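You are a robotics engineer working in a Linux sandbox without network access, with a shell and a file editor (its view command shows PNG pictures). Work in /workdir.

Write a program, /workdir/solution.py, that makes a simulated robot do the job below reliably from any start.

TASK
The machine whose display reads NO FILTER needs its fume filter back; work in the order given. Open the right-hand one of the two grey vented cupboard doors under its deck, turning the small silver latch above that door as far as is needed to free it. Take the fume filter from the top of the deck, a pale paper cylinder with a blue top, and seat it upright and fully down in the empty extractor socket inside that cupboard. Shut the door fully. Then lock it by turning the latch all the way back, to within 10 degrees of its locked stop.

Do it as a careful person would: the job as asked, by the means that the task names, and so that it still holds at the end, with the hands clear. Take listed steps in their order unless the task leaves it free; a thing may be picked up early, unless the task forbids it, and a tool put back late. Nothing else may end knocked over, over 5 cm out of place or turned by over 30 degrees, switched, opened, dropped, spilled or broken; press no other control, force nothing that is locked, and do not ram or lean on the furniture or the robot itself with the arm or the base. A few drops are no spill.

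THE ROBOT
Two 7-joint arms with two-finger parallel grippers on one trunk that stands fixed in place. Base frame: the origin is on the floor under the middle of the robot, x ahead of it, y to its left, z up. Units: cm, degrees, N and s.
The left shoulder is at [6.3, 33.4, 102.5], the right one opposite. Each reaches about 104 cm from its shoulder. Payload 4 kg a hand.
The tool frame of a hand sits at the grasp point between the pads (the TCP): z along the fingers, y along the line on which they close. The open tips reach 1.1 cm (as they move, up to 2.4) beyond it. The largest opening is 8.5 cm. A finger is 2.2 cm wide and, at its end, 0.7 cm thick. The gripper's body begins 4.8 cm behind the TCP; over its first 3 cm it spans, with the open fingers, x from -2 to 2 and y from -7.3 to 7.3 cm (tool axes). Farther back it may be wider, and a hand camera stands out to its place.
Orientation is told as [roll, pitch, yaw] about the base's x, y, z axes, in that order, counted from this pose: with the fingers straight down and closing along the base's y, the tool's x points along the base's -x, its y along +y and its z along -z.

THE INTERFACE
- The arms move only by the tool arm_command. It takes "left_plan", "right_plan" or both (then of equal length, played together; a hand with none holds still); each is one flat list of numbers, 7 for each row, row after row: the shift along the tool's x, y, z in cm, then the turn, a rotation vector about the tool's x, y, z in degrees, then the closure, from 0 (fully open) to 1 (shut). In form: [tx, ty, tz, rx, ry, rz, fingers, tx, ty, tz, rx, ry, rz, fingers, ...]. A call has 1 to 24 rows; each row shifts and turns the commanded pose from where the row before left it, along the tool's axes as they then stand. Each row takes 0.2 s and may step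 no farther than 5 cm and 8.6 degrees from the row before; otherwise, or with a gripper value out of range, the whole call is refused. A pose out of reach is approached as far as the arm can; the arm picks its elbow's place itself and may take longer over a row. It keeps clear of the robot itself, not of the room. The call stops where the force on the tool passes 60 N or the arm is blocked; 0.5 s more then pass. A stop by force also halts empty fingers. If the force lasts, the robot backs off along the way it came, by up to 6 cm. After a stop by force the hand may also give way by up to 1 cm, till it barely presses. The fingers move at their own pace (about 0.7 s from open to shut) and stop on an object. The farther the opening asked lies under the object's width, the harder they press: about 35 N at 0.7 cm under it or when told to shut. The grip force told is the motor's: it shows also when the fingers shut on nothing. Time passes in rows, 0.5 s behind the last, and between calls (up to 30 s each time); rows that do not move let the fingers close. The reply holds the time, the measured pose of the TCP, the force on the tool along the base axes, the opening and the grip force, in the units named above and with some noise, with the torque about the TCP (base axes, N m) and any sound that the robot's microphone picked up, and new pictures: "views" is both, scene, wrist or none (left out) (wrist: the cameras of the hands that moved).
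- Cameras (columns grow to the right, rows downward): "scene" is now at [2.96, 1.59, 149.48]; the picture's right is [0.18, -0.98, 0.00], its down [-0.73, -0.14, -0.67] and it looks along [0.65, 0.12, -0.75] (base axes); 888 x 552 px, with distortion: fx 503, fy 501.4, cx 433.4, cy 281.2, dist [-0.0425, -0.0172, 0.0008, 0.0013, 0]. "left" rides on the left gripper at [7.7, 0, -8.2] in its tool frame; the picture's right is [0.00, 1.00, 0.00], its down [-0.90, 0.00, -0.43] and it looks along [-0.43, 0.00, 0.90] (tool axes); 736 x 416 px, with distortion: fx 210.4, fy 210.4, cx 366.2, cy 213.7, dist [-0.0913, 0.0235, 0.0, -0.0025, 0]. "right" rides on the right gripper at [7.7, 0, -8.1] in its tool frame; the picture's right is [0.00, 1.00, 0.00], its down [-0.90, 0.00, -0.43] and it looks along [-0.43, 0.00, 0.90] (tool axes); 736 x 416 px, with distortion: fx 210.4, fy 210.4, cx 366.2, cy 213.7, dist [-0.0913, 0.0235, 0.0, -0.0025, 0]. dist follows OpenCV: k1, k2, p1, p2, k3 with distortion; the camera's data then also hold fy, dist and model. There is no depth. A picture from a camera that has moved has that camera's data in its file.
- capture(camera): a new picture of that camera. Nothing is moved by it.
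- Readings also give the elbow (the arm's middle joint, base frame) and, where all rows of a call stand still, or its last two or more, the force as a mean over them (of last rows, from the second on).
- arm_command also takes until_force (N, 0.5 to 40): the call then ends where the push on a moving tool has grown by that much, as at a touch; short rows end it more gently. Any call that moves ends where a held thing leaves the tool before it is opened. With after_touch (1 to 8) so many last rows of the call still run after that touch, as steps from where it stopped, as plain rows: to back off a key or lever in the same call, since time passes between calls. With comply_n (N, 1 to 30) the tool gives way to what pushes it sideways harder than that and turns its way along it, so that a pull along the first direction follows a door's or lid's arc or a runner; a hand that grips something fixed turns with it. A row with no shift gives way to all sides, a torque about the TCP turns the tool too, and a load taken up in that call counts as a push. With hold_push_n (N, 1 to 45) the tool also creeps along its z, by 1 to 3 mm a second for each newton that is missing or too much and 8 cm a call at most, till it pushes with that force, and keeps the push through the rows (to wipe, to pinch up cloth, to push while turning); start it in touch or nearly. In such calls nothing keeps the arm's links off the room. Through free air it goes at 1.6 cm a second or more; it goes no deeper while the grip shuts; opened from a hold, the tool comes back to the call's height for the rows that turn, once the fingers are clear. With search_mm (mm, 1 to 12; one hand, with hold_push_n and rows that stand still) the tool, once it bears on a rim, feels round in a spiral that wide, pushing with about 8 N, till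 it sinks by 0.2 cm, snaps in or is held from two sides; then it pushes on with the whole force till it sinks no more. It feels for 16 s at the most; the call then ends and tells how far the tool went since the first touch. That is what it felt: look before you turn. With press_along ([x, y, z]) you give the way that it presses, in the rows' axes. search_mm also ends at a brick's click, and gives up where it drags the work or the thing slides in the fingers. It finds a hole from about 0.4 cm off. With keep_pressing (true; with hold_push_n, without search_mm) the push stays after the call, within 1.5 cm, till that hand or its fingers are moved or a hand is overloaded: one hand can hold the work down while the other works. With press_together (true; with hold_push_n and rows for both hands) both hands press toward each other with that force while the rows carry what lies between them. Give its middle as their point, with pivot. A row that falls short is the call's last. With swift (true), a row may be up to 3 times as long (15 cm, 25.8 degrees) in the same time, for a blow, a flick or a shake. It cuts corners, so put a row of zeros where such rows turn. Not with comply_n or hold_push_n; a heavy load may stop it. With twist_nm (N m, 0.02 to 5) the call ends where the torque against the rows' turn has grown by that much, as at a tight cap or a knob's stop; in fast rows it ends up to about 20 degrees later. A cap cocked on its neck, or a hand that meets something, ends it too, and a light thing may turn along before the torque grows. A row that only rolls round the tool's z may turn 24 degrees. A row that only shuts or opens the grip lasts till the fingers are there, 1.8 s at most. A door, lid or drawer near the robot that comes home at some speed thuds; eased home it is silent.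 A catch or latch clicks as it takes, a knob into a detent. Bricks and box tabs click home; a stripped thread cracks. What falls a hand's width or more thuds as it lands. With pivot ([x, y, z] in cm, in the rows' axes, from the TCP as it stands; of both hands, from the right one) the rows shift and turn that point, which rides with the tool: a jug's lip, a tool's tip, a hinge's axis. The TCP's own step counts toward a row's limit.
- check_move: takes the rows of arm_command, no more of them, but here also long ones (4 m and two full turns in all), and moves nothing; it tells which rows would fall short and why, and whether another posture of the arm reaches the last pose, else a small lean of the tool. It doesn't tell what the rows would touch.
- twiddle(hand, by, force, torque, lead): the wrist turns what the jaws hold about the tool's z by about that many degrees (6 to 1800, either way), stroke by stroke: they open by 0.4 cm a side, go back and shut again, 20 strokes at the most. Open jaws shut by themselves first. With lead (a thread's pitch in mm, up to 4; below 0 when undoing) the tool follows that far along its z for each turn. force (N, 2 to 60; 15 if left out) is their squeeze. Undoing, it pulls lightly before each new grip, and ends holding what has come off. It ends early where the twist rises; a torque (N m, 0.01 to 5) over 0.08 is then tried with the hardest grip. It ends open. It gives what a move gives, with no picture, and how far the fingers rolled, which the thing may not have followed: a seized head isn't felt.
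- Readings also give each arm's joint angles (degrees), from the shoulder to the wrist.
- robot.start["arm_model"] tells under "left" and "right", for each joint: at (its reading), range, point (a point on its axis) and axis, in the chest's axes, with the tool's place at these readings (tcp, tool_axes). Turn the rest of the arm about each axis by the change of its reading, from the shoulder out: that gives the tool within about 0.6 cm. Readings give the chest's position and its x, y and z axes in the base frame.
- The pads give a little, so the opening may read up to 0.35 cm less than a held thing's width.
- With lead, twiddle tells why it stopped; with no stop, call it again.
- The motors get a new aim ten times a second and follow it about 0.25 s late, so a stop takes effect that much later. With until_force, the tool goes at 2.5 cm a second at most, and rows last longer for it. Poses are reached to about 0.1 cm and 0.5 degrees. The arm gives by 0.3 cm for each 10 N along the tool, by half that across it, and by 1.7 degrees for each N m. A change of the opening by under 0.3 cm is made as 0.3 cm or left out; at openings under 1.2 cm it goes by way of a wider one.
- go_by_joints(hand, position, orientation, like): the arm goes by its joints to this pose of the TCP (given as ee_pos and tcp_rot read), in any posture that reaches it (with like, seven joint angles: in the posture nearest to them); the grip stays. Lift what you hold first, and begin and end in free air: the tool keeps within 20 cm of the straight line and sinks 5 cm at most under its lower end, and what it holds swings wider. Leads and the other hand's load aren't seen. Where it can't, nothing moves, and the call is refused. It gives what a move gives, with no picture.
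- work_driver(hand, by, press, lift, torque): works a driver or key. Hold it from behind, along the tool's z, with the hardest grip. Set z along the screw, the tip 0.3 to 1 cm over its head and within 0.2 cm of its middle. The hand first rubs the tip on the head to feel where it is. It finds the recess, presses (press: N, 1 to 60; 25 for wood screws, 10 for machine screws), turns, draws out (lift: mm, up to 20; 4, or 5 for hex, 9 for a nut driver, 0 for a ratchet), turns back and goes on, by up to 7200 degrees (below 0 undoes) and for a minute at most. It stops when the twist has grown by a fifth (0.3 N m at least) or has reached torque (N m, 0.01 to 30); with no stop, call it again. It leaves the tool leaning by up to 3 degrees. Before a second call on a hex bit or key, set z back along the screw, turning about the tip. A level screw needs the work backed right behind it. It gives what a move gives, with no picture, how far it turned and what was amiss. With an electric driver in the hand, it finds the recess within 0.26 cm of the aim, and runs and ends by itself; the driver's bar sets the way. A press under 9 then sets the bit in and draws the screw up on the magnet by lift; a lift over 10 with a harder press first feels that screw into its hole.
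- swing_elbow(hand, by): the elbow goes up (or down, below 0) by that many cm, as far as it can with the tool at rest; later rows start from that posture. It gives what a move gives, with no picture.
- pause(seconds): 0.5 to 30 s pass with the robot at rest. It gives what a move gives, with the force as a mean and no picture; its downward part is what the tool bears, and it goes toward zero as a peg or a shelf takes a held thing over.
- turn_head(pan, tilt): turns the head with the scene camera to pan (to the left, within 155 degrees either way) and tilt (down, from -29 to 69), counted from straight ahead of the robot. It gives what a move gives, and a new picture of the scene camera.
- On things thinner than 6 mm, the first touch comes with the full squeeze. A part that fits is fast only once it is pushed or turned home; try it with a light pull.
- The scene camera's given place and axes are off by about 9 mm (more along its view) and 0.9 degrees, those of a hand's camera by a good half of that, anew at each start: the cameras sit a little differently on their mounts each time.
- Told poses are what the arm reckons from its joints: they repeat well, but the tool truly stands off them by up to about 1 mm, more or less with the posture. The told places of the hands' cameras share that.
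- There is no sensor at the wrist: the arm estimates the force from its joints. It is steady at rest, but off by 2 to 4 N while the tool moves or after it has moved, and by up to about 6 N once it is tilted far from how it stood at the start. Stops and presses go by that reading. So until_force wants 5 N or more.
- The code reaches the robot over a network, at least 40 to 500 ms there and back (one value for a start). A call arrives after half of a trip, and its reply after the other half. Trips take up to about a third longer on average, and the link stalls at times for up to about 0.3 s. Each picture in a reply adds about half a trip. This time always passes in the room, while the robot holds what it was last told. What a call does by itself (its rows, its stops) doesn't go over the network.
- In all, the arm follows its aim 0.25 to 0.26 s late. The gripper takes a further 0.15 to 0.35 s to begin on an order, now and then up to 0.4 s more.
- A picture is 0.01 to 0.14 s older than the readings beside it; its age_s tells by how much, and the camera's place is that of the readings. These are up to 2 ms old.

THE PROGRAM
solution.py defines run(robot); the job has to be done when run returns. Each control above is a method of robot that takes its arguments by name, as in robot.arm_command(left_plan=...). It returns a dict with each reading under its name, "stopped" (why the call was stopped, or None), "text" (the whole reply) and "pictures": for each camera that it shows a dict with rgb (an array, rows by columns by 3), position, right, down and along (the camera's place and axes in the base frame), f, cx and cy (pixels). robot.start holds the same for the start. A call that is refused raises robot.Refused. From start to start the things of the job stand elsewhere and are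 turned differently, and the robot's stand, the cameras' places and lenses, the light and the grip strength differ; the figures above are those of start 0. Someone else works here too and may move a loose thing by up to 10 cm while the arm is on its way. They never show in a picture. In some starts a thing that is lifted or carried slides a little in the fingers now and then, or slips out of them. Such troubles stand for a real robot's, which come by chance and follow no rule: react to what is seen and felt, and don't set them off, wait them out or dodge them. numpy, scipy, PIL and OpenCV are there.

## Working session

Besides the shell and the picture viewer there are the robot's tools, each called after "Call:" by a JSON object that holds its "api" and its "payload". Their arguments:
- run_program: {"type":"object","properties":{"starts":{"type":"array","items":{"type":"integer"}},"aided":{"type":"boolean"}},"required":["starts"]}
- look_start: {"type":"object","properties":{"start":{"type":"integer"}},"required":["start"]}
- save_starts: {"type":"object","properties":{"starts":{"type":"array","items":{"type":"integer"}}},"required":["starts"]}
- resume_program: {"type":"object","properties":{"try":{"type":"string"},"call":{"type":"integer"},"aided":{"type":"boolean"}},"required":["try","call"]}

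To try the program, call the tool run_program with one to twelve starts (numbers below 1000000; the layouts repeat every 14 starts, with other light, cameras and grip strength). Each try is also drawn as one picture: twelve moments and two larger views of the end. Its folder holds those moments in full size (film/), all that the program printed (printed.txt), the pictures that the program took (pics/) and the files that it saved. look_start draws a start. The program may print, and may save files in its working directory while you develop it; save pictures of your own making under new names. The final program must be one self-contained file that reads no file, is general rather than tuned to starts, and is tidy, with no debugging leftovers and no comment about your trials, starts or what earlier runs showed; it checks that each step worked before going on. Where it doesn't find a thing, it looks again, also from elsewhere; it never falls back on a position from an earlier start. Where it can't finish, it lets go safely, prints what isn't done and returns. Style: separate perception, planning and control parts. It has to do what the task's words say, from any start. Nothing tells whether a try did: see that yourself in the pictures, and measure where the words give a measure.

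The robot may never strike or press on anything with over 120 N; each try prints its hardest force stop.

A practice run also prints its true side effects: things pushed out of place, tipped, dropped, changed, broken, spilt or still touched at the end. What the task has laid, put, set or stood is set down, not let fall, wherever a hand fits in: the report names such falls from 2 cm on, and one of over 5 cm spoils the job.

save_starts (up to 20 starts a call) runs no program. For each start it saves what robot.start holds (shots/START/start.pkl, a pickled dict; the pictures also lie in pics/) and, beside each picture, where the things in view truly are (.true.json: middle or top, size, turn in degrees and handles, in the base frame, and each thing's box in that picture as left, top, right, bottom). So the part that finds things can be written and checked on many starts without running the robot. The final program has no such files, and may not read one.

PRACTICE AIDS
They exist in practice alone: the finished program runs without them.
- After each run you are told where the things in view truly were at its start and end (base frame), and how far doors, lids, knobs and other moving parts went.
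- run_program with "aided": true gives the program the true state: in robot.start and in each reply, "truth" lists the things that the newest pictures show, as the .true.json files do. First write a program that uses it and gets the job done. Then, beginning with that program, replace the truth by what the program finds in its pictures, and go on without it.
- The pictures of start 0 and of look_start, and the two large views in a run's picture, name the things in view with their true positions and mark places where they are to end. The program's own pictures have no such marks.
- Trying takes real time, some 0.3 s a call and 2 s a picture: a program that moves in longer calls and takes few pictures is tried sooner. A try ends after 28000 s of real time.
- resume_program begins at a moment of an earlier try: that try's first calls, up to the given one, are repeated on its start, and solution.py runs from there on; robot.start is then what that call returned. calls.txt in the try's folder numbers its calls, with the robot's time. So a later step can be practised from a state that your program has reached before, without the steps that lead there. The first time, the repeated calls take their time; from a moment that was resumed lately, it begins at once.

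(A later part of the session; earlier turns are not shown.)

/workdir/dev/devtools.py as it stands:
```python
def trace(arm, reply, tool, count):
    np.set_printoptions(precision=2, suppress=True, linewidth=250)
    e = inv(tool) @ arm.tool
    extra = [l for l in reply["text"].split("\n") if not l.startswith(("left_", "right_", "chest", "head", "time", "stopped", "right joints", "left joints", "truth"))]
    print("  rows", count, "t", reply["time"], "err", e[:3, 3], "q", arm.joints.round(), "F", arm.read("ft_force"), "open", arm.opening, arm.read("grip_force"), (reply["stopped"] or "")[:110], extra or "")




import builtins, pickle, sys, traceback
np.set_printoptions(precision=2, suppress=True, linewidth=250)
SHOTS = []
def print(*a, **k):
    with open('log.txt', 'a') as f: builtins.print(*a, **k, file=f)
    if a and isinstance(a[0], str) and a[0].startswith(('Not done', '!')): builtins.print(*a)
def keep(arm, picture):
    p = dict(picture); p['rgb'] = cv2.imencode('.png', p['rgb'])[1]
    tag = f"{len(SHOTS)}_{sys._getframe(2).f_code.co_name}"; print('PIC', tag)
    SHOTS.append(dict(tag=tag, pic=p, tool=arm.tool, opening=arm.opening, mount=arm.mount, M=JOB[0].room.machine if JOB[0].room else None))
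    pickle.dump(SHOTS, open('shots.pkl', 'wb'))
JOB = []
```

Call:
{"api": "run_program", "payload": {"starts": [25,28,30,32,33,34]}}

```text
start 25: the program ran to its end; ended at 299 s after 138 calls; force stops 0; side effects: none; picture: runs/015_start25/film.png
truly, at the start (base frame, cm): first filter cupboard door middle [66.9, 0.2, 43.7], turned to 0.0 degrees (shut 0.0, open 95.0); fume filter middle [61.7, 32.6, 93.0], turned 11.0 degrees; first filter cupboard latch middle [69.6, 0.2, 79.4], turned to 25.0 degrees (shut 0.0, open 90.0); ceramic blank middle [64.8, -42.8, 90.5], turned -45.0 degrees; ceramic blank middle [65.3, -43.2, 90.4], turned -45.0 degrees; ceramic blank middle [65.7, -43.6, 90.4], turned -45.0 degrees; ceramic blank middle [66.1, -44.1, 90.4], turned -45.0 degrees; ceramic blank middle [66.5, -44.6, 90.5], turned -45.0 degrees; ceramic blank middle [67.0, -45.0, 90.5], turned -45.0 degrees; ceramic blank middle [67.4, -45.4, 90.5], turned -45.0 degrees; ceramic blank middle [67.9, -45.8, 90.4], turned -45.0 degrees; first supply cupboard latch middle [45.5, 24.3, 79.1], turned to 0.0 degrees (shut 0.0, open 90.0); ceramic blank middle [68.3, -46.3, 90.5], turned -45.0 degrees; ceramic blank middle [68.8, -46.7, 90.4], turned -45.0 degrees; ceramic blank middle [69.2, -47.1, 90.5], turned -45.0 degrees; ceramic blank middle [69.6, -47.6, 90.4], turned -45.0 degrees
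truly, at the end (base frame, cm): first filter cupboard door middle [66.9, 0.2, 43.7], turned to -0.0 degrees (shut 0.0, open 95.0); fume filter middle [77.1, 7.8, 58.5], turned -9.0 degrees; first filter cupboard latch middle [70.6, -0.8, 79.1], turned to -0.0 degrees (shut 0.0, open 90.0); ceramic blank middle [64.8, -42.8, 90.5], turned -45.0 degrees; ceramic blank middle [65.3, -43.2, 90.4], turned -45.0 degrees; ceramic blank middle [65.7, -43.6, 90.4], turned -45.0 degrees; ceramic blank middle [66.1, -44.1, 90.4], turned -45.0 degrees; ceramic blank middle [66.5, -44.6, 90.5], turned -45.0 degrees; ceramic blank middle [67.0, -45.0, 90.5], turned -45.0 degrees; ceramic blank middle [67.4, -45.4, 90.5], turned -45.0 degrees; ceramic blank middle [67.9, -45.8, 90.4], turned -45.0 degrees; ceramic blank middle [68.3, -46.3, 90.5], turned -45.0 degrees; ceramic blank middle [68.8, -46.7, 90.4], turned -45.0 degrees; ceramic blank middle [69.2, -47.1, 90.5], turned -45.0 degrees; ceramic blank middle [69.6, -47.6, 90.4], turned -45.0 degrees; first supply cupboard latch middle [45.5, 24.3, 79.1], turned to 0.0 degrees (shut 0.0, open 90.0)
truly, parts that move: first filter cupboard door turns from 0 (shut) to 95 (open) degrees: 0 at the start, 0 to 91.2 on the way, -0 at the end; first filter cupboard latch turns from 0 (shut) to 90 (open) degrees: 25 at the start, -0 to 87.2 on the way, -0 at the end; first supply cupboard latch turns from 0 (shut) to 90 (open) degrees: 0 at the start, 0 to 0 on the way, 0 at the end; first vacuum switch turns from 0 (shut) to 60 (open) degrees: 0 at the start, 0 to 0 on the way, 0 at the end; first cover switch turns from 0 (shut) to 60 (open) degrees: 0 at the start, 0 to 0 on the way, 0 at the end; first pattern switch turns from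 0 (shut) to 60 (open) degrees: 0 at the start, 0 to 0 on the way, 0 at the end; first supply cupboard door turns from 0 (shut) to 95 (open) degrees: 0 at the start, 0 to 0 on the way, 0 at the end; first chuck fixture slides from 0 (shut) to 323 (open) mm: 0 at the start, 0 to 0 on the way, 0 at the end
! trouble: induced 156.7

start 28: the program ran to its end; ended at 259 s after 116 calls; force stops 0; side effects: none; picture: runs/015_start28/film.png
truly, at the start (base frame, cm): first filter cupboard door middle [66.9, 0.2, 43.7], turned to 0.0 degrees (shut 0.0, open 95.0); fume filter middle [80.8, -9.7, 93.0], turned 141.0 degrees; first filter cupboard latch middle [69.6, 0.2, 79.4], turned to 25.0 degrees (shut 0.0, open 90.0); first supply cupboard latch middle [45.5, 24.3, 79.1], turned to 0.0 degrees (shut 0.0, open 90.0); ceramic blank middle [64.8, -42.8, 90.5], turned -45.0 degrees; ceramic blank middle [65.3, -43.2, 90.4], turned -45.0 degrees; ceramic blank middle [65.7, -43.6, 90.4], turned -45.0 degrees; ceramic blank middle [66.1, -44.1, 90.4], turned -45.0 degrees; ceramic blank middle [66.5, -44.6, 90.5], turned -45.0 degrees; ceramic blank middle [67.0, -45.0, 90.5], turned -45.0 degrees; ceramic blank middle [67.4, -45.4, 90.5], turned -45.0 degrees; ceramic blank middle [67.9, -45.8, 90.4], turned -45.0 degrees
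truly, at the end (base frame, cm): first filter cupboard door middle [66.9, 0.2, 43.7], turned to -0.0 degrees (shut 0.0, open 95.0); fume filter middle [76.9, 7.8, 58.5], turned 172.0 degrees; first filter cupboard latch middle [70.6, -0.8, 79.1], turned to -0.0 degrees (shut 0.0, open 90.0); ceramic blank middle [64.8, -42.8, 90.5], turned -45.0 degrees; ceramic blank middle [65.3, -43.2, 90.4], turned -45.0 degrees; ceramic blank middle [65.7, -43.6, 90.4], turned -45.0 degrees; ceramic blank middle [66.1, -44.1, 90.4], turned -45.0 degrees; ceramic blank middle [66.5, -44.6, 90.5], turned -45.0 degrees; ceramic blank middle [67.0, -45.0, 90.5], turned -45.0 degrees; ceramic blank middle [67.4, -45.4, 90.5], turned -45.0 degrees; ceramic blank middle [67.9, -45.8, 90.4], turned -45.0 degrees; ceramic blank middle [68.3, -46.3, 90.5], turned -45.0 degrees; ceramic blank middle [68.8, -46.7, 90.4], turned -45.0 degrees; ceramic blank middle [69.2, -47.1, 90.5], turned -45.0 degrees; ceramic blank middle [69.6, -47.6, 90.4], turned -45.0 degrees; first supply cupboard latch middle [45.5, 24.3, 79.1], turned to 0.0 degrees (shut 0.0, open 90.0)
truly, parts that move: first filter cupboard door turns from 0 (shut) to 95 (open) degrees: 0 at the start, 0 to 91.5 on the way, -0 at the end; first filter cupboard latch turns from 0 (shut) to 90 (open) degrees: 25 at the start, -0 to 86.7 on the way, -0 at the end; first supply cupboard latch turns from 0 (shut) to 90 (open) degrees: 0 at the start, 0 to 0 on the way, 0 at the end; first cover switch turns from 0 (shut) to 60 (open) degrees: 0 at the start, 0 to 0 on the way, 0 at the end; first vacuum switch turns from 0 (shut) to 60 (open) degrees: 0 at the start, 0 to 0 on the way, 0 at the end; first pattern switch turns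 from 0 (shut) to 60 (open) degrees: 0 at the start, 0 to 0 on the way, 0 at the end; first stop button slides from 0 (shut) to 5 (open) mm: 0 at the start, 0 to 0 on the way, 0 at the end; first reset button slides from 0 (shut) to 4 (open) mm: -0 at the start, -0 to -0 on the way, -0 at the end

start 30: the program ran to its end; ended at 381 s after 162 calls; force stops 0; side effects: none; picture: runs/015_start30/film.png
truly, at the start (base frame, cm): first filter cupboard door middle [66.9, 7.2, 43.7], turned to 0.0 degrees (shut 0.0, open 95.0); fume filter middle [58.1, 37.5, 93.0], turned -46.0 degrees; first filter cupboard latch middle [69.6, 7.3, 79.4], turned to 25.0 degrees (shut 0.0, open 90.0); first supply cupboard latch middle [45.5, 31.4, 79.1], turned to 0.0 degrees (shut 0.0, open 90.0); ceramic blank middle [64.8, -35.7, 90.5], turned -45.0 degrees
truly, at the end (base frame, cm): first filter cupboard door middle [66.9, 7.2, 43.7], turned to -0.0 degrees (shut 0.0, open 95.0); fume filter middle [77.2, 15.0, 58.5], turned -158.0 degrees; first filter cupboard latch middle [70.6, 6.3, 79.1], turned to -0.0 degrees (shut 0.0, open 90.0); ceramic blank middle [64.8, -35.7, 90.5], turned -45.0 degrees; ceramic blank middle [65.3, -36.2, 90.4], turned -45.0 degrees; ceramic blank middle [65.7, -36.6, 90.4], turned -45.0 degrees; ceramic blank middle [66.1, -37.0, 90.4], turned -45.0 degrees; ceramic blank middle [66.5, -37.5, 90.5], turned -45.0 degrees; ceramic blank middle [67.0, -37.9, 90.5], turned -45.0 degrees; ceramic blank middle [67.4, -38.3, 90.5], turned -45.0 degrees; ceramic blank middle [67.9, -38.7, 90.4], turned -45.0 degrees; ceramic blank middle [68.3, -39.2, 90.5], turned -45.0 degrees; ceramic blank middle [68.8, -39.6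, 90.4], turned -45.0 degrees; ceramic blank middle [69.2, -40.0, 90.5], turned -45.0 degrees; first supply cupboard latch middle [45.5, 31.4, 79.1], turned to 0.0 degrees (shut 0.0, open 90.0); ceramic blank middle [70.1, -40.9, 90.5], turned -45.0 degrees
truly, parts that move: first filter cupboard door turns from 0 (shut) to 95 (open) degrees: 0 at the start, 0 to 91.3 on the way, -0 at the end; first filter cupboard latch turns from 0 (shut) to 90 (open) degrees: 25 at the start, -0 to 87 on the way, -0 at the end; first supply cupboard latch turns from 0 (shut) to 90 (open) degrees: 0 at the start, 0 to 0 on the way, 0 at the end; first cover switch turns from 0 (shut) to 60 (open) degrees: 0 at the start, 0 to 0 on the way, 0 at the end; first vacuum switch turns from 0 (shut) to 60 (open) degrees: 0 at the start, 0 to 0 on the way, 0 at the end; first pattern switch turns from 0 (shut) to 60 (open) degrees: 0 at the start, 0 to 0 on the way, 0 at the end; first supply cupboard door turns from 0 (shut) to 95 (open) degrees: 0 at the start, 0 to 0 on the way, 0 at the end; first chuck fixture slides from 0 (shut) to 323 (open) mm: 0 at the start, 0 to 0 on the way, 0 at the end
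! trouble: induced topple 167.1

start 32: the program ran to its end; ended at 408 s after 163 calls; force stops 0; side effects: none; picture: runs/015_start32/film.png
truly, at the start (base frame, cm): first filter cupboard door middle [66.9, 14.3, 43.7], turned to 0.0 degrees (shut 0.0, open 95.0); fume filter middle [64.2, 21.1, 93.0], turned -16.0 degrees; first filter cupboard latch middle [69.6, 14.3, 79.4], turned to 25.0 degrees (shut 0.0, open 90.0); ceramic blank middle [64.8, -28.7, 90.5], turned -45.0 degrees; ceramic blank middle [65.3, -29.1, 90.4], turned -45.0 degrees; ceramic blank middle [65.7, -29.5, 90.4], turned -45.0 degrees; ceramic blank middle [66.1, -29.9, 90.4], turned -45.0 degrees; ceramic blank middle [66.5, -30.4, 90.5], turned -45.0 degrees; ceramic blank middle [67.0, -30.8, 90.5], turned -45.0 degrees; ceramic blank middle [67.4, -31.3, 90.5], turned -45.0 degrees; ceramic blank middle [67.9, -31.7, 90.4], turned -45.0 degrees; ceramic blank middle [68.3, -32.1, 90.5], turned -45.0 degrees; ceramic blank middle [68.7, -32.5, 90.4], turned -45.0 degrees; ceramic blank middle [69.2, -33.0, 90.5], turned -45.0 degrees; ceramic blank middle [69.6, -33.4, 90.4], turned -45.0 degrees; ceramic blank middle [70.1, -33.8, 90.5], turned -45.0 degrees
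truly, at the end (base frame, cm): first filter cupboard door middle [66.9, 14.3, 43.7], turned to -0.0 degrees (shut 0.0, open 95.0); fume filter middle [77.0, 22.0, 58.5], turned -43.0 degrees; first filter cupboard latch middle [70.6, 13.3, 79.1], turned to -0.0 degrees (shut 0.0, open 90.0); first supply cupboard latch middle [45.5, 38.4, 79.1], turned to 0.0 degrees (shut 0.0, open 90.0)
truly, parts that move: first filter cupboard door turns from 0 (shut) to 95 (open) degrees: 0 at the start, 0 to 91.1 on the way, -0 at the end; first filter cupboard latch turns from 0 (shut) to 90 (open) degrees: 25 at the start, -0 to 86.6 on the way, -0 at the end; air dump button slides from 0 (shut) to 4 (open) mm: -0 at the start, -0 to -0 on the way, -0 at the end; first supply cupboard latch turns from 0 (shut) to 90 (open) degrees: 0 at the start, 0 to 0 on the way, 0 at the end; first supply cupboard door turns from 0 (shut) to 95 (open) degrees: 0 at the start, 0 to 0 on the way, 0 at the end; first chuck fixture slides from 0 (shut) to 323 (open) mm: 0 at the start, 0 to 0 on the way, 0 at the end; first pit shutter slides from 200 (shut) to 0 (open) mm: 0 at the start, 0 to 0 on the way, 0 at the end; first hood door turns from 0 (shut) to 110 (open) degrees: 0 at the start, 0 to 0 on the way, 0 at the end
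! trouble: induced topple 169.9
! carry by joints

start 33: the program ran to its end; ended at 313 s after 138 calls; force stops 0; side effects: none; picture: runs/015_start33/film.png
truly, at the start (base frame, cm): first filter cupboard door middle [63.3, 3.7, 43.7], turned to 0.0 degrees (shut 0.0, open 95.0); fume filter middle [42.2, 27.5, 93.0], turned -144.0 degrees; first filter cupboard latch middle [66.1, 3.7, 79.4], turned to 25.0 degrees (shut 0.0, open 90.0); first supply cupboard latch middle [41.9, 27.8, 79.1], turned to 0.0 degrees (shut 0.0, open 90.0); ceramic blank middle [61.3, -39.3, 90.5], turned -45.0 degrees; ceramic blank middle [61.7, -39.7, 90.4], turned -45.0 degrees; ceramic blank middle [62.2, -40.1, 90.4], turned -45.0 degrees; ceramic blank middle [62.6, -40.6, 90.4], turned -45.0 degrees; ceramic blank middle [63.0, -41.0, 90.5], turned -45.0 degrees; ceramic blank middle [63.5, -41.4, 90.5], turned -45.0 degrees; ceramic blank middle [63.9, -41.9, 90.5], turned -45.0 degrees; ceramic blank middle [64.4, -42.3, 90.4], turned -45.0 degrees; ceramic blank middle [64.7, -42.8, 90.5], turned -45.0 degrees; ceramic blank middle [65.2, -43.1, 90.4], turned -45.0 degrees; ceramic blank middle [65.7, -43.6, 90.5], turned -45.0 degrees; ceramic blank middle [66.0, -44.0, 90.4], turned -45.0 degrees
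truly, at the end (base frame, cm): first filter cupboard door middle [63.3, 3.7, 43.7], turned to -0.0 degrees (shut 0.0, open 95.0); fume filter middle [73.6, 11.6, 58.5], turned 169.0 degrees; first filter cupboard latch middle [67.1, 2.7, 79.1], turned to -0.0 degrees (shut 0.0, open 90.0); ceramic blank middle [61.3, -39.3, 90.5], turned -45.0 degrees; ceramic blank middle [61.7, -39.7, 90.4], turned -45.0 degrees; ceramic blank middle [62.2, -40.1, 90.4], turned -45.0 degrees; ceramic blank middle [62.6, -40.6, 90.4], turned -45.0 degrees; ceramic blank middle [63.0, -41.0, 90.5], turned -45.0 degrees; ceramic blank middle [63.5, -41.4, 90.5], turned -45.0 degrees; ceramic blank middle [63.9, -41.9, 90.5], turned -45.0 degrees; ceramic blank middle [64.4, -42.3, 90.4], turned -45.0 degrees; ceramic blank middle [64.7, -42.8, 90.5], turned -45.0 degrees; ceramic blank middle [65.2, -43.1, 90.4], turned -45.0 degrees; ceramic blank middle [65.7, -43.6, 90.5], turned -45.0 degrees; first supply cupboard latch middle [41.9, 27.8, 79.1], turned to 0.0 degrees (shut 0.0, open 90.0); ceramic blank middle [66.0, -44.0, 90.4], turned -45.0 degrees
truly, parts that move: first filter cupboard door turns from 0 (shut) to 95 (open) degrees: 0 at the start, 0 to 92.1 on the way, -0 at the end; first filter cupboard latch turns from 0 (shut) to 90 (open) degrees: 25 at the start, -0 to 87 on the way, -0 at the end; first supply cupboard latch turns from 0 (shut) to 90 (open) degrees: 0 at the start, 0 to 0 on the way, 0 at the end; first cover switch turns from 0 (shut) to 60 (open) degrees: 0 at the start, 0 to 0 on the way, 0 at the end; first vacuum switch turns from 0 (shut) to 60 (open) degrees: 0 at the start, 0 to 0 on the way, 0 at the end; first stop button slides from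 0 (shut) to 5 (open) mm: 0 at the start, 0 to 0 on the way, 0 at the end; first pattern switch turns from 0 (shut) to 60 (open) degrees: 0 at the start, 0 to 0 on the way, 0 at the end; first reset button slides from 0 (shut) to 4 (open) mm: -0 at the start, -0 to -0 on the way, -0 at the end
! trouble: the right arm was held up: stopped in row 10 (right hand): the arm was blocked (forearm on something outside); the commanded pose is now the measured  165.8

start 34: the program ran to its end; ended at 363 s after 140 calls; force stops 0; side effects: none; picture: runs/015_start34/film.png
truly, at the start (base frame, cm): first filter cupboard door middle [66.9, 7.2, 43.7], turned to 0.0 degrees (shut 0.0, open 95.0); fume filter middle [81.0, 11.2, 93.0], turned -63.0 degrees; first filter cupboard latch middle [69.6, 7.2, 79.4], turned to 25.0 degrees (shut 0.0, open 90.0); first supply cupboard latch middle [45.5, 31.4, 79.1], turned to 0.0 degrees (shut 0.0, open 90.0); ceramic blank middle [64.8, -35.8, 90.5], turned -45.0 degrees; ceramic blank middle [65.3, -36.2, 90.4], turned -45.0 degrees; ceramic blank middle [65.7, -36.6, 90.4], turned -45.0 degrees; ceramic blank middle [66.1, -37.0, 90.4], turned -45.0 degrees; ceramic blank middle [66.5, -37.5, 90.5], turned -45.0 degrees; ceramic blank middle [67.0, -37.9, 90.5], turned -45.0 degrees; ceramic blank middle [67.4, -38.4, 90.5], turned -45.0 degrees; ceramic blank middle [67.9, -38.8, 90.4], turned -45.0 degrees; ceramic blank middle [68.2, -39.2, 90.5], turned -45.0 degrees; ceramic blank middle [68.7, -39.6, 90.4], turned -45.0 degrees; ceramic blank middle [69.2, -40.1, 90.5], turned -45.0 degrees; ceramic blank middle [69.6, -40.5, 90.4], turned -45.0 degrees
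truly, at the end (base frame, cm): first filter cupboard door middle [66.9, 7.2, 43.7], turned to -0.0 degrees (shut 0.0, open 95.0); fume filter middle [77.0, 14.9, 58.5], turned -99.0 degrees; first filter cupboard latch middle [70.6, 6.3, 79.1], turned to -0.0 degrees (shut 0.0, open 90.0); ceramic blank middle [64.8, -35.8, 90.5], turned -45.0 degrees; ceramic blank middle [65.3, -36.2, 90.4], turned -45.0 degrees; ceramic blank middle [65.7, -36.6, 90.4], turned -45.0 degrees; ceramic blank middle [66.1, -37.0, 90.4], turned -45.0 degrees; ceramic blank middle [66.5, -37.5, 90.5], turned -45.0 degrees; ceramic blank middle [67.0, -37.9, 90.5], turned -45.0 degrees; ceramic blank middle [67.4, -38.4, 90.5], turned -45.0 degrees; ceramic blank middle [67.9, -38.8, 90.4], turned -45.0 degrees; ceramic blank middle [68.2, -39.2, 90.5], turned -45.0 degrees; ceramic blank middle [68.7, -39.6, 90.4], turned -45.0 degrees; ceramic blank middle [69.2, -40.1, 90.5], turned -45.0 degrees; first supply cupboard latch middle [45.5, 31.4, 79.1], turned to 0.0 degrees (shut 0.0, open 90.0); ceramic blank middle [69.6, -40.5, 90.4], turned -45.0 degrees
truly, parts that move: first filter cupboard door turns from 0 (shut) to 95 (open) degrees: 0 at the start, 0 to 91.9 on the way, -0 at the end; first filter cupboard latch turns from 0 (shut) to 90 (open) degrees: 25 at the start, -0 to 87 on the way, -0 at the end; first supply cupboard latch turns from 0 (shut) to 90 (open) degrees: 0 at the start, 0 to 0 on the way, 0 at the end; first pattern switch turns from 0 (shut) to 60 (open) degrees: 0 at the start, 0 to 0 on the way, 0 at the end; first supply cupboard door turns from 0 (shut) to 95 (open) degrees: 0 at the start, 0 to 0 on the way, 0 at the end; first chuck fixture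 slides from 0 (shut) to 323 (open) mm: 0 at the start, 0 to 0 on the way, 0 at the end; first pit shutter slides from 200 (shut) to 0 (open) mm: 0 at the start, 0 to 0 on the way, 0 at the end; first hood door turns from 0 (shut) to 110 (open) degrees: 0 at the start, 0 to 0 on the way, 0 at the end
! trouble: induced topple 179.1
```

```bash
cd /workdir && ls && cat dev/build.sh && wc -l src/* && ls runs | tail -30
```

```text
dev
pics
runs
shots
solution.py
src
src_v2
start0
#!/bin/bash
cd /workdir
cat src/a_head.py src/b1_view.py src/b2_machine.py src/b3_filter.py src/c_plan.py src/d_ctrl.py src/e_job.py > /tmp/all.py
if [ "$1" = final ]; then grep -v '# DEV$' /tmp/all.py > solution.py; else cat /tmp/all.py dev/devtools.py "$@" > solution.py; fi
python3 -c "import ast;ast.parse(open('solution.py').read())"; wc -l solution.py
  116 src/a_head.py
  121 src/b1_view.py
  138 src/b2_machine.py
   96 src/b3_filter.py
  292 src/c_plan.py
  107 src/d_ctrl.py
  490 src/e_job.py
 1360 total
011_start6
011_start7
011_start9
012_start14
012_start15
012_start16
012_start17
012_start18
012_start19
012_start20
012_start21
012_start22
012_start23
012_start24
012_start3
013_start15
014_start25
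014_start26
014_start27
014_start28
014_start29
014_start30
014_start31
014_start32
015_start25
015_start28
015_start30
015_start32
015_start33
015_start34
```

```bash
cd /workdir && cat src/a_head.py src/b1_view.py
```

```text
"""Put the fume filter back into the extractor socket of the machine, then shut and lock its cupboard.

Units are cm, degrees and N. Poses are 4x4 matrices. The machine frame has its origin on the floor
under the latch of the right-hand door, x to the right along the front, y into the machine, z up.
"""

from contextlib import suppress
from itertools import product

import cv2
import numpy as np
from numpy.linalg import inv, norm
from scipy.ndimage import map_coordinates
from scipy.spatial.transform import Rotation

# ======================================================================================
# Dimensions of the equipment, in the machine frame
# ======================================================================================

DECK_HEIGHT = 86.0
FRONT = -0.3                        # y of the front face and of the shut door
LATCH = np.array([0.0, FRONT, 82.4])
LATCH_LOCKED, LATCH_FREE = 0.0, 90.0  # the stops of its fin, clockwise from upright
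DISPLAY, DISPLAY_LEAN = np.array([-55.7, 49.6, 114.3]), 12.0
DOOR_GAP = -23.0                    # x of the dark gap between the two doors
HINGE = np.array([-22.1, -0.6, 0.0])
DOOR_WIDTH, DOOR_TOP = 37.1, 75.6
DOOR_FACES = (0.3, 1.9)             # outer and inner face, from the hinge's axis
HANDLE = np.array([32.8, -3.2, 50.0])  # middle of the bar, from the hinge
STRADDLE = 29.0                     # how far from the hinge the fingers take the door's top between them
SOCKET_FLOOR, SOCKET_DEPTH = 51.5, 2.7
EXTRACTOR = np.array([-1.5, 13.0, SOCKET_FLOOR])  # the socket is looked for round here
FREE_DECK = (-22.0, 7.0), (4.0, 14.0)  # corners of a patch that is clear of the fittings
FILTER_RADIUS, FILTER_HEIGHT = 3.2, 14.0

TIP_REACH = 2.4                     # of the nearly shut fingers, beyond the grasp point
FULL_OPENING = 8.5


class Trouble(Exception):
    """A step did not work out."""


# ======================================================================================
# Geometry
# ======================================================================================

X, Y, Z = np.eye(3)
TOOL_AT_REST = np.diag([-1.0, 1.0, -1.0])


def unit(v):
    return v / norm(v, axis=-1, keepdims=True)


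def spin(vector):
    """Rotation matrix of a rotation vector in degrees."""
    return Rotation.from_rotvec(vector, degrees=True).as_matrix()


def turn(axis, degrees):
    return spin(np.multiply.outer(degrees, axis))


def rotvec(matrix):
    return Rotation.from_matrix(matrix).as_rotvec(degrees=True)


def pose(place=(0, 0, 0), axes=np.eye(3)):
    """A pose, or a stack of them."""
    result = np.tile(np.eye(4), np.broadcast_shapes(np.shape(place)[:-1], axes.shape[:-2]) + (1, 1))
    result[..., :3, :3], result[..., :3, 3] = axes, place
    return result


def apply(frame, points):
    """Takes points out of a frame, or out of each of a stack of frames."""
    shift = frame[..., None, :3, 3] if frame.ndim > 2 else frame[:3, 3]
    return np.asarray(points, float) @ frame[..., :3, :3].swapaxes(-1, -2) + shift


def roll_pitch_yaw(tool):
    """A tool's orientation in the robot's own terms."""
    axes = tool[:3, :3] @ TOOL_AT_REST
    yaw = np.degrees(np.arctan2(axes[1, 0], axes[0, 0]))
    rest = turn(Z, -yaw) @ axes
    roll, pitch = np.degrees(np.arctan2([-rest[1, 2], -rest[2, 0]], [rest[1, 1], rest[0, 0]]))
    return [float(roll), float(pitch), float(yaw)]


def aim(yaw, pitch, roll=0.0):
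    """Tool axes with the fingers along y and the camera on top, turned right, down and clockwise."""
    return turn(Z, -yaw) @ turn(X, -pitch) @ np.column_stack([Z, X, Y]) @ turn(Z, roll)


def backed_off(tool, distance):
    return tool @ pose(-distance * Z)


def raised(tool, height):
    return pose(height * Z) @ tool


def between(start, goal, step, swing):
    """Poses from start (left out) straight to goal, at most step cm and swing degrees apart."""
    shift, twist = goal[:3, 3] - start[:3, 3], rotvec(start[:3, :3].T @ goal[:3, :3])
    count = int(max(norm(shift) / step, norm(twist) / swing)) + 1
    return [pose(start[:3, 3] + s * shift, start[:3, :3] @ spin(s * twist))
            for s in np.arange(1, count + 1) / count]


def door_frame(angle):
    """Frame of the door, opened by that angle, in the machine frame."""
    return pose(HINGE, turn(Z, -angle))


# ======================================================================================
# Perception
# ======================================================================================

class View:
    """A picture with its camera. The correction is the camera's true pose in its told one."""

    def __init__(self, picture, correction=np.eye(4)):
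        axes = np.column_stack([picture["right"], picture["down"], picture["along"]])
        self.pose = pose(picture["position"], Rotation.from_matrix(axes).as_matrix()) @ correction
        self.focal = np.array([picture["f"], picture.get("fy", picture["f"])])
        self.centre = np.array([picture["cx"], picture["cy"]])
        self.dist = np.array(picture.get("dist", np.zeros(5)), float)
        self.rgb = cv2.GaussianBlur(np.asarray(picture["rgb"], np.float32), (0, 0), 0.7)
        red, green, blue = np.moveaxis(np.log(self.rgb + 8), -1, 0)
        self.light = np.log(self.rgb.mean(-1) + 8)
        self.blue = blue - (red + green) / 2 - np.median(blue - (red + green) / 2)
        self.green = green - np.maximum(red, blue)

    @property
    def eye(self):
        return self.pose[:3, 3]

    def project(self, points):
        local = (points - self.eye) @ self.pose[:3, :3]
        x, y = np.moveaxis(np.clip(local[..., :2] / np.maximum(local[..., 2:], 1e-3), -2.5, 2.5), -1, 0)
        k1, k2, p1, p2, k3 = self.dist
        r2 = x * x + y * y
        radial = np.maximum(1 + r2 * (k1 + r2 * (k2 + r2 * k3)), 0.75)
        bent = np.stack([x * radial + 2 * p1 * x * y + p2 * (r2 + 2 * x * x),
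                         y * radial + p1 * (r2 + 2 * y * y) + 2 * p2 * x * y], -1)
        return bent * self.focal + self.centre

    def rays(self, pixels):
        flat = (np.asarray(pixels, float) - self.centre) / self.focal
        flat = cv2.undistortPoints(flat.reshape(-1, 1, 2), np.eye(3), self.dist).reshape(flat.shape)
        return unit(np.concatenate([flat, np.ones_like(flat[..., :1])], -1)) @ self.pose[:3, :3].T

    def at_height(self, pixels, height):
        rays = self.rays(pixels)
        return self.eye + rays * (height - self.eye[2]) / rays[..., 2:]

    def sample(self, channel, pixels):
        """A channel's values at these pixels; NaN outside the picture."""
        where = np.moveaxis(pixels[..., ::-1], -1, 0)
        return map_coordinates(getattr(self, channel), where, order=1, cval=np.nan)


def line(start, end, count):
    return np.linspace(np.asarray(start, float), np.asarray(end, float), count)


def arc(radius, height, first, last, count):
    angles = np.radians(np.linspace(first, last, count, axis=-1))
    return np.stack([radius * np.cos(angles), radius * np.sin(angles), height + 0 * angles], -1)


def grid(*ranges):
    """All combinations of values, each running from its first to its last by its step."""
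    axes = [np.arange(first, last + step / 2, step) for first, last, step in ranges]
    return np.stack(np.meshgrid(*axes, indexing="ij"), -1).reshape(-1, len(axes))


# How an edge shows, from a channel's values to its left, on it and to its right as it runs in the picture.
PROFILES = {
    "rises": lambda left, on, right: right - left,
    "falls": lambda left, on, right: left - right,
    "changes": lambda left, on, right: np.abs(right - left),
    "ridge": lambda left, on, right: 2 * on - left - right - np.abs(right - left) / 2,
    "groove": lambda left, on, right: left + right - 2 * on - np.abs(right - left) / 2,
}
FAINT = 0.1                         # contrast of an edge that just shows well
SHOWS = 0.6                         # share of an outline that must be found


def contrast(view, edge, offsets, width):
    """Pixels and normals of an edge (points, channel, profile), and its contrast at offsets along them."""
    points, channel, profile = edge
    pixels = view.project(points)
    normals = unit(np.gradient(pixels, axis=-2) + 1e-9)[..., ::-1] * [-1, 1]
    values = [view.sample(channel, pixels[..., None, :] + normals[..., None, :] * (offsets + side)[:, None])
              for side in (-width, 0, width)]
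    return pixels, normals, np.nan_to_num(PROFILES[profile](*values))


def search(view, outline, trials, width=2.0):
    """The trial parameters at which an outline shows best, and how well from about 0 to 1.

    An outline is a function from stacked parameters to a thing's edges in the base frame.
    """
    scores = np.concatenate([
        np.concatenate([np.tanh(contrast(view, edge, np.zeros(1), width)[2][..., 0] / FAINT / 2)
                        for edge in outline(batch)], -1).mean(-1)
        for batch in np.array_split(trials, len(trials) // 2000 + 1)])
    return trials[np.argmax(scores)], scores.max()


def refine(view, outline, guess, spread, reaches=(4, 3, 2, 2), usual=None):
    """Parameters that lay an outline on the picture's edges, and the share of it that was found.

    They are expected within about the spread of their usual values, or else of the guess.
    """
    values = np.array(guess, float)
    usual = values if usual is None else usual
    for reach in reaches:
        offsets = np.linspace(-reach, reach, 10 * reach + 1)
        found = [contrast(view, edge, offsets, 1.5) for edge in outline(values)]
        pixels, normals, contrasts = (np.concatenate(part) for part in zip(*found))
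        best = np.argmax(contrasts * (1 - 0.3 * (offsets / reach) ** 2), 1)
        weights = np.tanh(np.maximum(contrasts[np.arange(len(best)), best], 0) / FAINT)
        pixels = pixels + normals * offsets[best, None]
        for _ in range(4):
            trials = values + np.vstack([0 * spread, np.diag(spread) / 1000])
            points = np.concatenate([edge[0] for edge in outline(trials)], -2)
            misses = np.sum((view.project(points) - pixels) * normals, -1)
            miss, rates = misses[0], (misses[1:] - misses[0]) * 1000
            weighted = rates * 4 * weights ** 2 / (1 + (2 * miss / reach) ** 2)
            pull = weighted @ miss + (values - usual) / spread
            values = values - spread * np.linalg.solve(weighted @ rates.T + np.eye(len(values)), pull)
    return values, np.mean((np.abs(miss) < 1.2) & (weights > 0.25))
```

```bash
cd /workdir && cat src/b2_machine.py
```

```text
def placed(frame, edges):
    return [(apply(frame, points), channel, profile) for points, channel, profile in edges]


def nudged(frame, values):
    """The frame shifted along its x, y and z and then turned about them, by as many values as are given."""
    values = np.pad(values, [(0, 0)] * (values.ndim - 1) + [(0, 6 - values.shape[-1])])
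    return frame @ pose(values[..., :3], spin(values[..., 3:]))


def slid(frame, values):
    """The frame shifted along its x and y and turned about its z."""
    return frame @ pose(values * [1, 1, 0], turn(Z, values[..., 2]))


def blobs(mask, least):
    """Middles of the mask's patches of at least that many pixels, the largest first."""
    _, _, stats, middles = cv2.connectedComponentsWithStats(mask.astype(np.uint8))
    areas = stats[1:, cv2.CC_STAT_AREA]
    return [middles[1 + k] for k in np.argsort(-areas) if areas[k] >= least]


def mount_correction(picture, tool):
    """How a hand's camera truly sits, from where it sees the fully open fingers; None if it doesn't."""
    inner = FULL_OPENING / 2
    finger = [(line((-1.02, inner, 0.7), (-1.02, inner, -2.4), 10), "light", "rises"),
              (line((0.8, inner, 1.03), (-0.6, inner, 1.03), 5), "light", "rises"),
              (line((1.1, inner + 0.135, 0.8), (1.1, inner + 0.135, -2.4), 8), "light", "falls"),
              (line((1.1, inner + 0.3, -2.655), (1.1, inner + 0.55, -2.655), 4), "light", "falls"),
              (line((1.1, inner + 0.695, -0.3), (1.1, inner + 0.695, -2.4), 6), "light", "rises"),
              (line((0.89, 1.05, -4.785), (0.89, 1.6, -4.785), 6), "light", "falls")]
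    hand = finger + [((points * [1, -1, 1])[::-1], *rest) for points, *rest in finger]
    view = View(picture)

    def outline(values):
        return placed(view.pose @ inv(nudged(np.eye(4), values)) @ inv(view.pose) @ tool, hand)

    shift, _ = search(view, outline, grid(*[(-1.35, 1.35, 0.15)] * 3), 3.0)
    values, share = refine(view, outline, [*shift, 0, 0, 0], np.full(6, 0.3), usual=np.zeros(6))
    return nudged(np.eye(4), values) if share > 0.7 else None


def asks_for_filter(view, machine):
    """Whether the machine's display reads NO FILTER; None unless all of it is in view."""
    spots = grid((5, -5, -0.1), (0, 0, 1), (-14, 14, 0.1))[:, ::-1].reshape(101, 281, 3)
    pixels = view.project(apply(machine @ pose(DISPLAY, turn(X, -DISPLAY_LEAN)), spots))
    glow = cv2.morphologyEx(np.uint8(view.sample("green", pixels) > 0.25), cv2.MORPH_CLOSE, np.ones((15, 15)))
    patches = cv2.findContours(glow, cv2.RETR_EXTERNAL, cv2.CHAIN_APPROX_SIMPLE)[0]
    screen = cv2.drawContours(0 * glow, sorted(patches, key=cv2.contourArea)[-1:], -1, 1, cv2.FILLED)
    print('screen', screen.sum(), cv2.boundingRect(screen))  # DEV
    if screen.sum() < 6000 or cv2.boundingRect(screen)[2] < 175:
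        return None
    light = np.exp(np.nan_to_num(view.sample("light", pixels))) * cv2.erode(screen, np.ones((5, 5)))
    words = cv2.putText(np.zeros((60, 400), np.float32), "NO FILTER", (5, 45), cv2.FONT_HERSHEY_SIMPLEX, 1.2, 1, 5)

    def letters(image):
        lit = image > 0.6 * np.percentile(image[image > 0], 95)
        left, top, width, height = cv2.boundingRect(np.uint8(lit))
        box = cv2.resize(np.float32(lit[top:top + height, left:left + width]), (120, 16))
        return cv2.GaussianBlur(box, (0, 0), 1.5).ravel()

    return np.corrcoef(letters(light), letters(words))[0, 1] > 0.4


def deck_edge(first, last, profile):
    return line((first, -0.1, DECK_HEIGHT), (last, -0.1, DECK_HEIGHT), 40), "light", profile


def find_machines(view):
    """Frames of the machines whose display, deck edge and doors show in a picture of the head's camera."""
    door_gap = line((DOOR_GAP, 0, 74), (DOOR_GAP, 0, 50), 30), "light", "groove"
    lit = cv2.morphologyEx(np.uint8(view.green > 0.3), cv2.MORPH_CLOSE, np.ones((5, 11)))
    for middle in blobs(lit, 400)[:3]:
        display = pose(view.at_height(middle, DISPLAY[2]))

        def frame(values):
            return display @ pose(axes=turn(Z, values[..., 2])) @ pose(values * [1, 1, 0] - DISPLAY)

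        def edge(values):
            return placed(frame(values), [deck_edge(-70, 12, "ridge")])

        def gap(values):
            return placed(frame(values), [door_gap])

        bearing = np.degrees(np.arctan2(*(display[:3, 3] - view.eye)[1::-1])) - 90
        values, _ = search(view, edge, grid((0, 0, 1), (-10, 10, 0.25), (bearing - 60, bearing + 60, 0.5)))
        values, edge_share = refine(view, edge, values, np.array([0.1, 2, 2]))
        values, gap_score = search(view, gap, values + grid((-9, 9, 0.15), (0, 0, 1), (0, 0, 1)), 3.0)
        print(values, edge_share, gap_score)  # DEV
        if edge_share > SHOWS and gap_score > 0.4:
            yield frame(values)


def latch_rim():
    return arc(0.725, -0.6, 145, 35, 12)[:, [0, 2, 1]] + LATCH * Z, "light", "ridge"


def find_front(view, machine):
    """The machine's frame from a hand's picture of the latch and the deck edge above it, or None."""
    def edge(values):
        return placed(slid(machine, values), [deck_edge(-24, 12, "rises")])

    def rim(values):
        return placed(slid(machine, values), [latch_rim()])

    values, _ = search(view, edge, grid((0, 0, 1), (-4, 4, 0.1), (-4, 4, 0.5)))
    values, edge_share = refine(view, edge, values, np.array([0.01, 1, 1]))
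    values, rim_score = search(view, rim, values + grid((-5, 5, 0.05), (-0.5, 0.5, 0.1), (0, 0, 1)), 1.5)
    values, _ = refine(view, lambda v: edge(v) + rim(v), values, np.array([1.0, 1.0, 1.0]), (2, 2))
    print('front', values, edge_share, rim_score)  # DEV
    return slid(machine, values) if edge_share > SHOWS and rim_score > 0.35 else None


def latch_angle(view, machine):
    """How far the latch's fin is turned clockwise from upright, or None."""
    def rim(values):
        return placed(machine @ pose(values[..., :3]), [latch_rim()])

    def fin(values):
        frame = machine @ pose(LATCH * Z + values[..., :3], turn(Y, values[..., 3]))
        return placed(frame, [(line((0, -1.7, 0.65), (0, -1.7, -0.65), 14), "light", "ridge")])

    values, _ = search(view, rim, grid((-0.6, 0.6, 0.04), (0, 0, 1), (-0.4, 0.4, 0.04), (0, 0, 1)), 1.5)
    values, score = search(view, fin, values + grid((-0.04, 0.12, 0.04), (0, 0, 1), (-0.16, 0.2, 0.04), (-20, 110, 1)))
    print('fin', values, score)  # DEV
    return values[3] if score > 0.3 else None


def door_angle(view, machine):
    """How far the door is open, from a picture of its top edge, or None."""
    def top(values):
        frame = machine @ door_frame(values[..., 0]) @ pose(values[..., 1:] * Y)
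        return placed(frame, [(line((16, y, DOOR_TOP), (36, y, DOOR_TOP), 30), "light", "changes") for y in DOOR_FACES])

    values, score = search(view, top, grid((8, 98, 0.1), (-0.6, 0.6, 0.1)))
    print('door', values, score)  # DEV
    return values[0] - np.degrees(values[1] / STRADDLE) if score > 0.4 else None
```

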